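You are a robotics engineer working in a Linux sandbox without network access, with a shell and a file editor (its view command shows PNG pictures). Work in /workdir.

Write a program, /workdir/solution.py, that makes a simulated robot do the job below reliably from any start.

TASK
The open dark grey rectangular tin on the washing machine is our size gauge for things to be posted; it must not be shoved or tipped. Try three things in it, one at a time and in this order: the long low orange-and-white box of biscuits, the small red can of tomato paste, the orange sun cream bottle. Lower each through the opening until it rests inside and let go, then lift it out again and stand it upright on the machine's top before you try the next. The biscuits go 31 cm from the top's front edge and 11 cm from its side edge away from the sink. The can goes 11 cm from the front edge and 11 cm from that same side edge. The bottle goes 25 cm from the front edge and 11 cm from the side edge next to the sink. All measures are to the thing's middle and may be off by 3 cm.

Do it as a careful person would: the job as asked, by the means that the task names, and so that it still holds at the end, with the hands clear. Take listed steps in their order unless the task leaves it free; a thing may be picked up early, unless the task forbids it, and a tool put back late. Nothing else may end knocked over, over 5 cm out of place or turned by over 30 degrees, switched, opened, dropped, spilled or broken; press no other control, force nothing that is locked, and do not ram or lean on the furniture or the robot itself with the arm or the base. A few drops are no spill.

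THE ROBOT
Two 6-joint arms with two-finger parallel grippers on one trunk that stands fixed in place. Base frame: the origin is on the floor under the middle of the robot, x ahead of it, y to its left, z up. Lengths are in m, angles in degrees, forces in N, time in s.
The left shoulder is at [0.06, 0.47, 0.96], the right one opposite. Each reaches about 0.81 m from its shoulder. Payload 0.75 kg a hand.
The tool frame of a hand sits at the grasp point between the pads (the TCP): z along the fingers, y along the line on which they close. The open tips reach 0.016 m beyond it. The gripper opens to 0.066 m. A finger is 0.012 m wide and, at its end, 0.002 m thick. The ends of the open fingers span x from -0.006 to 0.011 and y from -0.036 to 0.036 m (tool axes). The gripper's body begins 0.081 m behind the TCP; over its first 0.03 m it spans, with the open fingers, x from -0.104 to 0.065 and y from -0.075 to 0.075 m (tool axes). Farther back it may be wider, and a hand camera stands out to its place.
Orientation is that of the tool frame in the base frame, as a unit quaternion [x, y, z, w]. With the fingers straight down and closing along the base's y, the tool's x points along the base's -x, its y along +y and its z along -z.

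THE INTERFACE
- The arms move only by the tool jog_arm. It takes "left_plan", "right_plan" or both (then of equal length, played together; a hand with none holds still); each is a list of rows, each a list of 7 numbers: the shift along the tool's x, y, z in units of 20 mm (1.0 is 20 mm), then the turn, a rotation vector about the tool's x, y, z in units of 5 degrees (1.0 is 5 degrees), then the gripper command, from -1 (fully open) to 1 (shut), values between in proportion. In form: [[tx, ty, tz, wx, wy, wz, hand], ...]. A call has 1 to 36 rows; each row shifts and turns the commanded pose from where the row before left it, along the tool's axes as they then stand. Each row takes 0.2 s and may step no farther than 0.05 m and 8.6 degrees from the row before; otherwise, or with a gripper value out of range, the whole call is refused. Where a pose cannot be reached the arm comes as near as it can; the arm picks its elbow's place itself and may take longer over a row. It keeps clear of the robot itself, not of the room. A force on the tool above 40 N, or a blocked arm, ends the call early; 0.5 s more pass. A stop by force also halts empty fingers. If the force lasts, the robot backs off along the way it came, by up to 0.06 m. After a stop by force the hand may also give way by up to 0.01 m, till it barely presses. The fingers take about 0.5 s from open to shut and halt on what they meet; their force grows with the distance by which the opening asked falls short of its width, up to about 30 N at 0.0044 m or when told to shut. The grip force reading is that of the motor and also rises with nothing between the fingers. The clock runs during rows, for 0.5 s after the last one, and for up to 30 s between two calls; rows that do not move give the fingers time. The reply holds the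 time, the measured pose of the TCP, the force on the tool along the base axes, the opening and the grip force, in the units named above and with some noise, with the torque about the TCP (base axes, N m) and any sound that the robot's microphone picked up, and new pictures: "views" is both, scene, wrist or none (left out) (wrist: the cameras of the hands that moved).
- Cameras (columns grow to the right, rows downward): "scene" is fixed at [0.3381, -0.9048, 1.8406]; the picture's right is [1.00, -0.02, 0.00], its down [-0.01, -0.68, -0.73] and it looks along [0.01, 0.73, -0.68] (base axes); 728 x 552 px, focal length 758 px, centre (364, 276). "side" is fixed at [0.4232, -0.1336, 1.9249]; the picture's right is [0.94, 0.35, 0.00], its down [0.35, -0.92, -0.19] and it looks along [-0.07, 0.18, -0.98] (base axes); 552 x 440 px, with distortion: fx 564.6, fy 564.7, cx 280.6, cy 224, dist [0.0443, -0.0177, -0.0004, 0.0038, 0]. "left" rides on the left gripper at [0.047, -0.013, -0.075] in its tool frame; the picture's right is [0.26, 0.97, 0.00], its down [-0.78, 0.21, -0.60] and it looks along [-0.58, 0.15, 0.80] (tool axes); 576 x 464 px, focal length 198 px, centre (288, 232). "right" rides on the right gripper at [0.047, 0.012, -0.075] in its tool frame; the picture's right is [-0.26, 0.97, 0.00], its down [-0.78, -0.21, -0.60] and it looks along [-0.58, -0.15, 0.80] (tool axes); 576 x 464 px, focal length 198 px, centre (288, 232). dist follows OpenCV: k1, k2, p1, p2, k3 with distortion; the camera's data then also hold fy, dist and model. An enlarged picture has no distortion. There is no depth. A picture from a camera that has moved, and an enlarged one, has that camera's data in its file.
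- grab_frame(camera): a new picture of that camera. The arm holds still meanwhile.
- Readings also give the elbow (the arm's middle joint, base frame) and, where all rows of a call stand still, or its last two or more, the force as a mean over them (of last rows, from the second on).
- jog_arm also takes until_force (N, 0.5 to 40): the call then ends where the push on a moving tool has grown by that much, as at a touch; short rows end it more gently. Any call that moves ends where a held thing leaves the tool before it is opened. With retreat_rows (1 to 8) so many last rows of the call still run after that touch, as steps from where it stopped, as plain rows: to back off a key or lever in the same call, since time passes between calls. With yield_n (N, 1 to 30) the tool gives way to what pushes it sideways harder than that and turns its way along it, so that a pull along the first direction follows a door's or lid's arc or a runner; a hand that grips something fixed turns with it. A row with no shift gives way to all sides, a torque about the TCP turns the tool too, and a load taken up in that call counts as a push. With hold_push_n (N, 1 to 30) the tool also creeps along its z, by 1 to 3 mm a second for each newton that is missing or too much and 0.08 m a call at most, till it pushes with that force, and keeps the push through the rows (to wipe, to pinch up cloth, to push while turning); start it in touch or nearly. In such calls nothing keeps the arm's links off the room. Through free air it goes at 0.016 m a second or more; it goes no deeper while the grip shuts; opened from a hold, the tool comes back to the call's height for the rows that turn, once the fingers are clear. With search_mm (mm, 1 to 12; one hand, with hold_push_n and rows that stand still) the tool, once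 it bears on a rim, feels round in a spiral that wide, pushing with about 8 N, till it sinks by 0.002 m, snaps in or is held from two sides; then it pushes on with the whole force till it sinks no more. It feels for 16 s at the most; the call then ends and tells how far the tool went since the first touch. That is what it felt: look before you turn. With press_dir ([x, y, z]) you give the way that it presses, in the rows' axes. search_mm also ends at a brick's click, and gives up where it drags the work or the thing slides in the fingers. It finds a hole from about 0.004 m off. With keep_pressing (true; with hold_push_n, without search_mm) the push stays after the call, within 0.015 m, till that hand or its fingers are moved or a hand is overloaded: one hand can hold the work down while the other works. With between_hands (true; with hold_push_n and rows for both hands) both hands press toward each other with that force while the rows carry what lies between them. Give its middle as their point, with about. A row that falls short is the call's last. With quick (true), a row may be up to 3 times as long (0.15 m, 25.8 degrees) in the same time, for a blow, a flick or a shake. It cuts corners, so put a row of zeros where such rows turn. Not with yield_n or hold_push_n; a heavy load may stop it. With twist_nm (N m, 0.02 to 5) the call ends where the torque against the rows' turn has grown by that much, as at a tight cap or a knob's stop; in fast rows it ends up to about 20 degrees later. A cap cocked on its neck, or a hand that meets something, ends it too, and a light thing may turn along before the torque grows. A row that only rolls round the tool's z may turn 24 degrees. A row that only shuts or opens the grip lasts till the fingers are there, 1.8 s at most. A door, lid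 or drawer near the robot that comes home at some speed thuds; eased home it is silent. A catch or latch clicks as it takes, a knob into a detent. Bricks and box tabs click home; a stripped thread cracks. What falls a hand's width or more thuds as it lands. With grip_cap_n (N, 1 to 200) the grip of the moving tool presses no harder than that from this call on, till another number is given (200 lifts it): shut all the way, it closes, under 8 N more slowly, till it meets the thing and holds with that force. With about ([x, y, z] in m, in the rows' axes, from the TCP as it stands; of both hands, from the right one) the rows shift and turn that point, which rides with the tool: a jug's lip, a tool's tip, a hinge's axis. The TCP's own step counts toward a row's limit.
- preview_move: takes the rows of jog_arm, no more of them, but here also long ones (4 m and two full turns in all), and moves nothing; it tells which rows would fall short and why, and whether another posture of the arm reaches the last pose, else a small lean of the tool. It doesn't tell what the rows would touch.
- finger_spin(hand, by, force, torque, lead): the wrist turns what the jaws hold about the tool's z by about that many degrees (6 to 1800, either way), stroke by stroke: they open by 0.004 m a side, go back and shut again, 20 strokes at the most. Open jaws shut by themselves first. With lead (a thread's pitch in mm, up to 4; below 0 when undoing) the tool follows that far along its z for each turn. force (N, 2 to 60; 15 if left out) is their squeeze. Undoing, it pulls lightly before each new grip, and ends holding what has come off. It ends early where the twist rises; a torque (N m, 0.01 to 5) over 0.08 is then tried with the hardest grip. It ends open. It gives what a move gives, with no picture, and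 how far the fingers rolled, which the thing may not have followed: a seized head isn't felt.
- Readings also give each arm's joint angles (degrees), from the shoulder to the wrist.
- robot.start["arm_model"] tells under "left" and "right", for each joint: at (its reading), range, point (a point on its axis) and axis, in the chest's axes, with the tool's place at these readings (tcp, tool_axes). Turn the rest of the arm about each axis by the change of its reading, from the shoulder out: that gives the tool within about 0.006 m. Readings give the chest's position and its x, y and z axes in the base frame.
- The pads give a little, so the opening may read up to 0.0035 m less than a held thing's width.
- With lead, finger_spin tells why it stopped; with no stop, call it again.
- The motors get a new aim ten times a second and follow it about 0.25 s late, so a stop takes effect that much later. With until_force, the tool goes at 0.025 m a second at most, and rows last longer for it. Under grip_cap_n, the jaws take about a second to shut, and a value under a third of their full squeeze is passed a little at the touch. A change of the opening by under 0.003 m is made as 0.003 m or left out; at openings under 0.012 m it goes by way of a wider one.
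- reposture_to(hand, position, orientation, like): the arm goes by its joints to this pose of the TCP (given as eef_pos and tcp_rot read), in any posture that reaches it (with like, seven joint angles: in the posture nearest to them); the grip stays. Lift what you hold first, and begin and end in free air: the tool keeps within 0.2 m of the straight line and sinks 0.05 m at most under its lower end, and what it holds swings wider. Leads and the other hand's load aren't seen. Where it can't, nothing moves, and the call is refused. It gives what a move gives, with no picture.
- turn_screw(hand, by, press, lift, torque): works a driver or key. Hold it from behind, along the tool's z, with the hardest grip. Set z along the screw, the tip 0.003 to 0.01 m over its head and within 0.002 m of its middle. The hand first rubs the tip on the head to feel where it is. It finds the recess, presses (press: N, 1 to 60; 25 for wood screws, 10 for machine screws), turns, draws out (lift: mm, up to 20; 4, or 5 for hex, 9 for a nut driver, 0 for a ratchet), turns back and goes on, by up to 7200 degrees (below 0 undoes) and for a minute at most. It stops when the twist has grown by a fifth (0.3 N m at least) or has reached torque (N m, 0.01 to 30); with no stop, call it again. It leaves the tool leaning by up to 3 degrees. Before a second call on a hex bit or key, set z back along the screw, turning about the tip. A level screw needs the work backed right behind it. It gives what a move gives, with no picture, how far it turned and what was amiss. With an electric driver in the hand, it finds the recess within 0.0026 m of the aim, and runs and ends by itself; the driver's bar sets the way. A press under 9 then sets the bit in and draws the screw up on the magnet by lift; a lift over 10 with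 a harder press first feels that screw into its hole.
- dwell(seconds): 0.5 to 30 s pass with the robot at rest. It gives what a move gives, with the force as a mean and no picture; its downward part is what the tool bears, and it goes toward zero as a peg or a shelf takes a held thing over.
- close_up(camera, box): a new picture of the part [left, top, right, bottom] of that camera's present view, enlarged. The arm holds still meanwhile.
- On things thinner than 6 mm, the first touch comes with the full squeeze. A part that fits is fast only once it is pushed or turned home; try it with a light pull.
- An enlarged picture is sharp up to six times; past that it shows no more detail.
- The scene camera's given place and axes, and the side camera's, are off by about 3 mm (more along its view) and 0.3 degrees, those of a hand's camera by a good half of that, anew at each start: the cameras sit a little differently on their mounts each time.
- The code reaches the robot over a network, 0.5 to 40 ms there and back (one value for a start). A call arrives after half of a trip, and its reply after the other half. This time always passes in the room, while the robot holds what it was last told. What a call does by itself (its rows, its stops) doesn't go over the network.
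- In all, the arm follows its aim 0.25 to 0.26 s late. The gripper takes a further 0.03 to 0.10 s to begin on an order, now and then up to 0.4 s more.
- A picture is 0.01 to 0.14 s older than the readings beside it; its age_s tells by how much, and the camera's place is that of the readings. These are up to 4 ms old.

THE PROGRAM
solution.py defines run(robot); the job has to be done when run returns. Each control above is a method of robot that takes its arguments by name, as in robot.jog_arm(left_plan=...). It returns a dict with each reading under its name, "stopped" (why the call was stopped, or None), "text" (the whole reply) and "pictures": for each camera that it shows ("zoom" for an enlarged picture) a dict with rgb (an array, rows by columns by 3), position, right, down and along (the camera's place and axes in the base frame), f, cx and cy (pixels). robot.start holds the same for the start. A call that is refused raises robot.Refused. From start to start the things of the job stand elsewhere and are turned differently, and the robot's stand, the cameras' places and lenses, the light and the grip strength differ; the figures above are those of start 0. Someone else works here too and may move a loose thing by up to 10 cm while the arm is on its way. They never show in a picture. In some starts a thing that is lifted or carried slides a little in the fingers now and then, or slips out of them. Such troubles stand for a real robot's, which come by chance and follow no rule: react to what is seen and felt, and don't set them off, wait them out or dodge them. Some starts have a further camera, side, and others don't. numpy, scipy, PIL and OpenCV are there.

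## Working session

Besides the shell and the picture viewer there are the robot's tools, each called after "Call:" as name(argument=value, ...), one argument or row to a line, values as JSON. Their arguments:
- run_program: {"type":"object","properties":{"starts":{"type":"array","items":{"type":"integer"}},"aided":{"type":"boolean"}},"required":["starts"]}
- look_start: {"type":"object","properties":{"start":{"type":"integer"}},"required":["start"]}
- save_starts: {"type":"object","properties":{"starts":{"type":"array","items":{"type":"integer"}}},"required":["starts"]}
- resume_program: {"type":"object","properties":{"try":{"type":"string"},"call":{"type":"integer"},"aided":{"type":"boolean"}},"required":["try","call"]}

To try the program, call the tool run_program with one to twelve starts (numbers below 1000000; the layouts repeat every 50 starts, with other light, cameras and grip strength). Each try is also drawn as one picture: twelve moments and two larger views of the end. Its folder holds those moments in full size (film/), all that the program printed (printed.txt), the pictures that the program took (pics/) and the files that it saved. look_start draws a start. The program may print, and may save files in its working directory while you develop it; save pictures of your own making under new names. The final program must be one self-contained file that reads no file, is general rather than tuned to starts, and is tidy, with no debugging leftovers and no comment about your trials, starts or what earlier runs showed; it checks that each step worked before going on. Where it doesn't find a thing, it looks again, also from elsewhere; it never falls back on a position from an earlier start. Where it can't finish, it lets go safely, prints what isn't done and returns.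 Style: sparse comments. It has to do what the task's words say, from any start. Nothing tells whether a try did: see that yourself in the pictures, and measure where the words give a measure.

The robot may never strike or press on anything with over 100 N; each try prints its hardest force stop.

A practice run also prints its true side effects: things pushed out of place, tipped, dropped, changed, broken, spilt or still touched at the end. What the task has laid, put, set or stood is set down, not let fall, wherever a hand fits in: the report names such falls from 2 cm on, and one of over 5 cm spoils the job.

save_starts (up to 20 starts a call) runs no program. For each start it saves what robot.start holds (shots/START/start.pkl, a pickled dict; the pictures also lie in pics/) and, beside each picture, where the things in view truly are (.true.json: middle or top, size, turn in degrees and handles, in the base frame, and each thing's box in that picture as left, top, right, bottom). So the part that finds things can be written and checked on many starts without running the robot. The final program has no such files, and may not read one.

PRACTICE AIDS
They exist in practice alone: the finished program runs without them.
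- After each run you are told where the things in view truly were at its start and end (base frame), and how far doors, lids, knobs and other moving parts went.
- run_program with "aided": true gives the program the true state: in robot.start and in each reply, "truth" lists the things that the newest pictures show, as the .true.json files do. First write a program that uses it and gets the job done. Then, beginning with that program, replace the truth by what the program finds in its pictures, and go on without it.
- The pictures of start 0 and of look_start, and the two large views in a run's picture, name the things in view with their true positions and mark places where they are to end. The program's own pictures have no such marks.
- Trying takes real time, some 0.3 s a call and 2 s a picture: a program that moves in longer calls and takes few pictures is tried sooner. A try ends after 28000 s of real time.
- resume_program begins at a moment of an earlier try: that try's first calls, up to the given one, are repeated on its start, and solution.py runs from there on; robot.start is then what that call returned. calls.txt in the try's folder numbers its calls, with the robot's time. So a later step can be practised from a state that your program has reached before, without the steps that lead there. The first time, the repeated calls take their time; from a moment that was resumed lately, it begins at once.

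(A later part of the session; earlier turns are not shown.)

View /workdir/v/a.png

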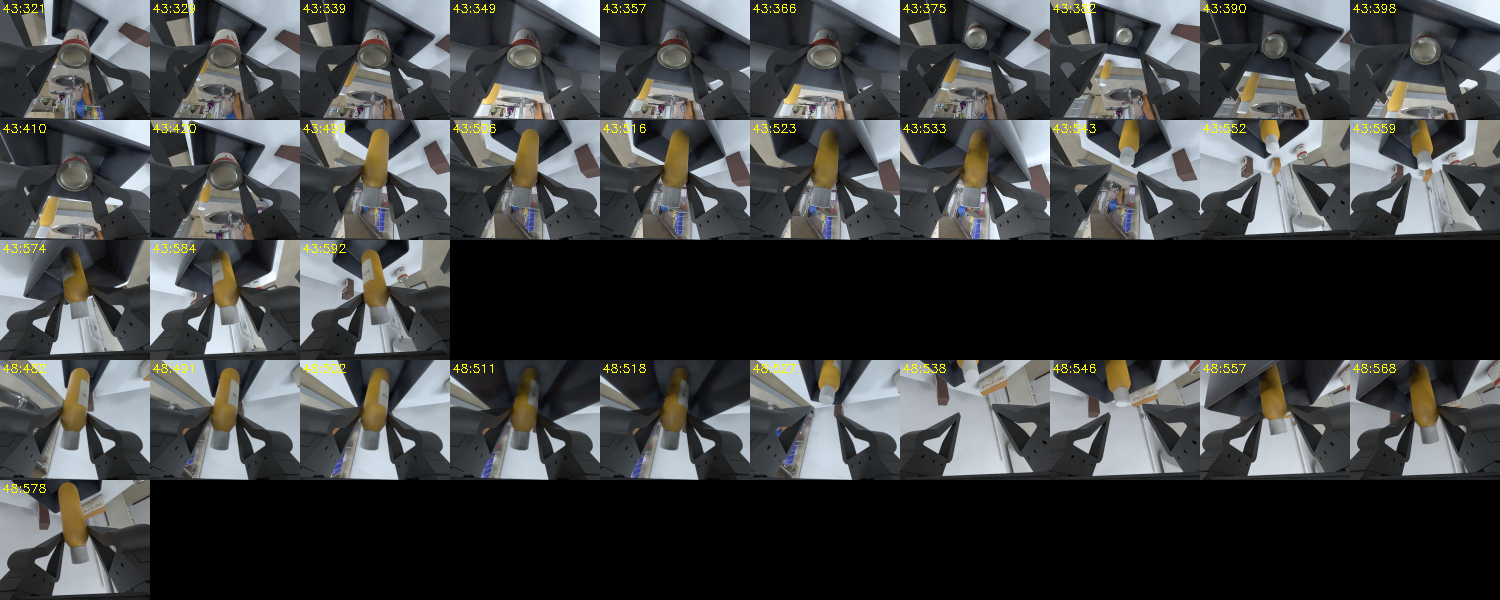

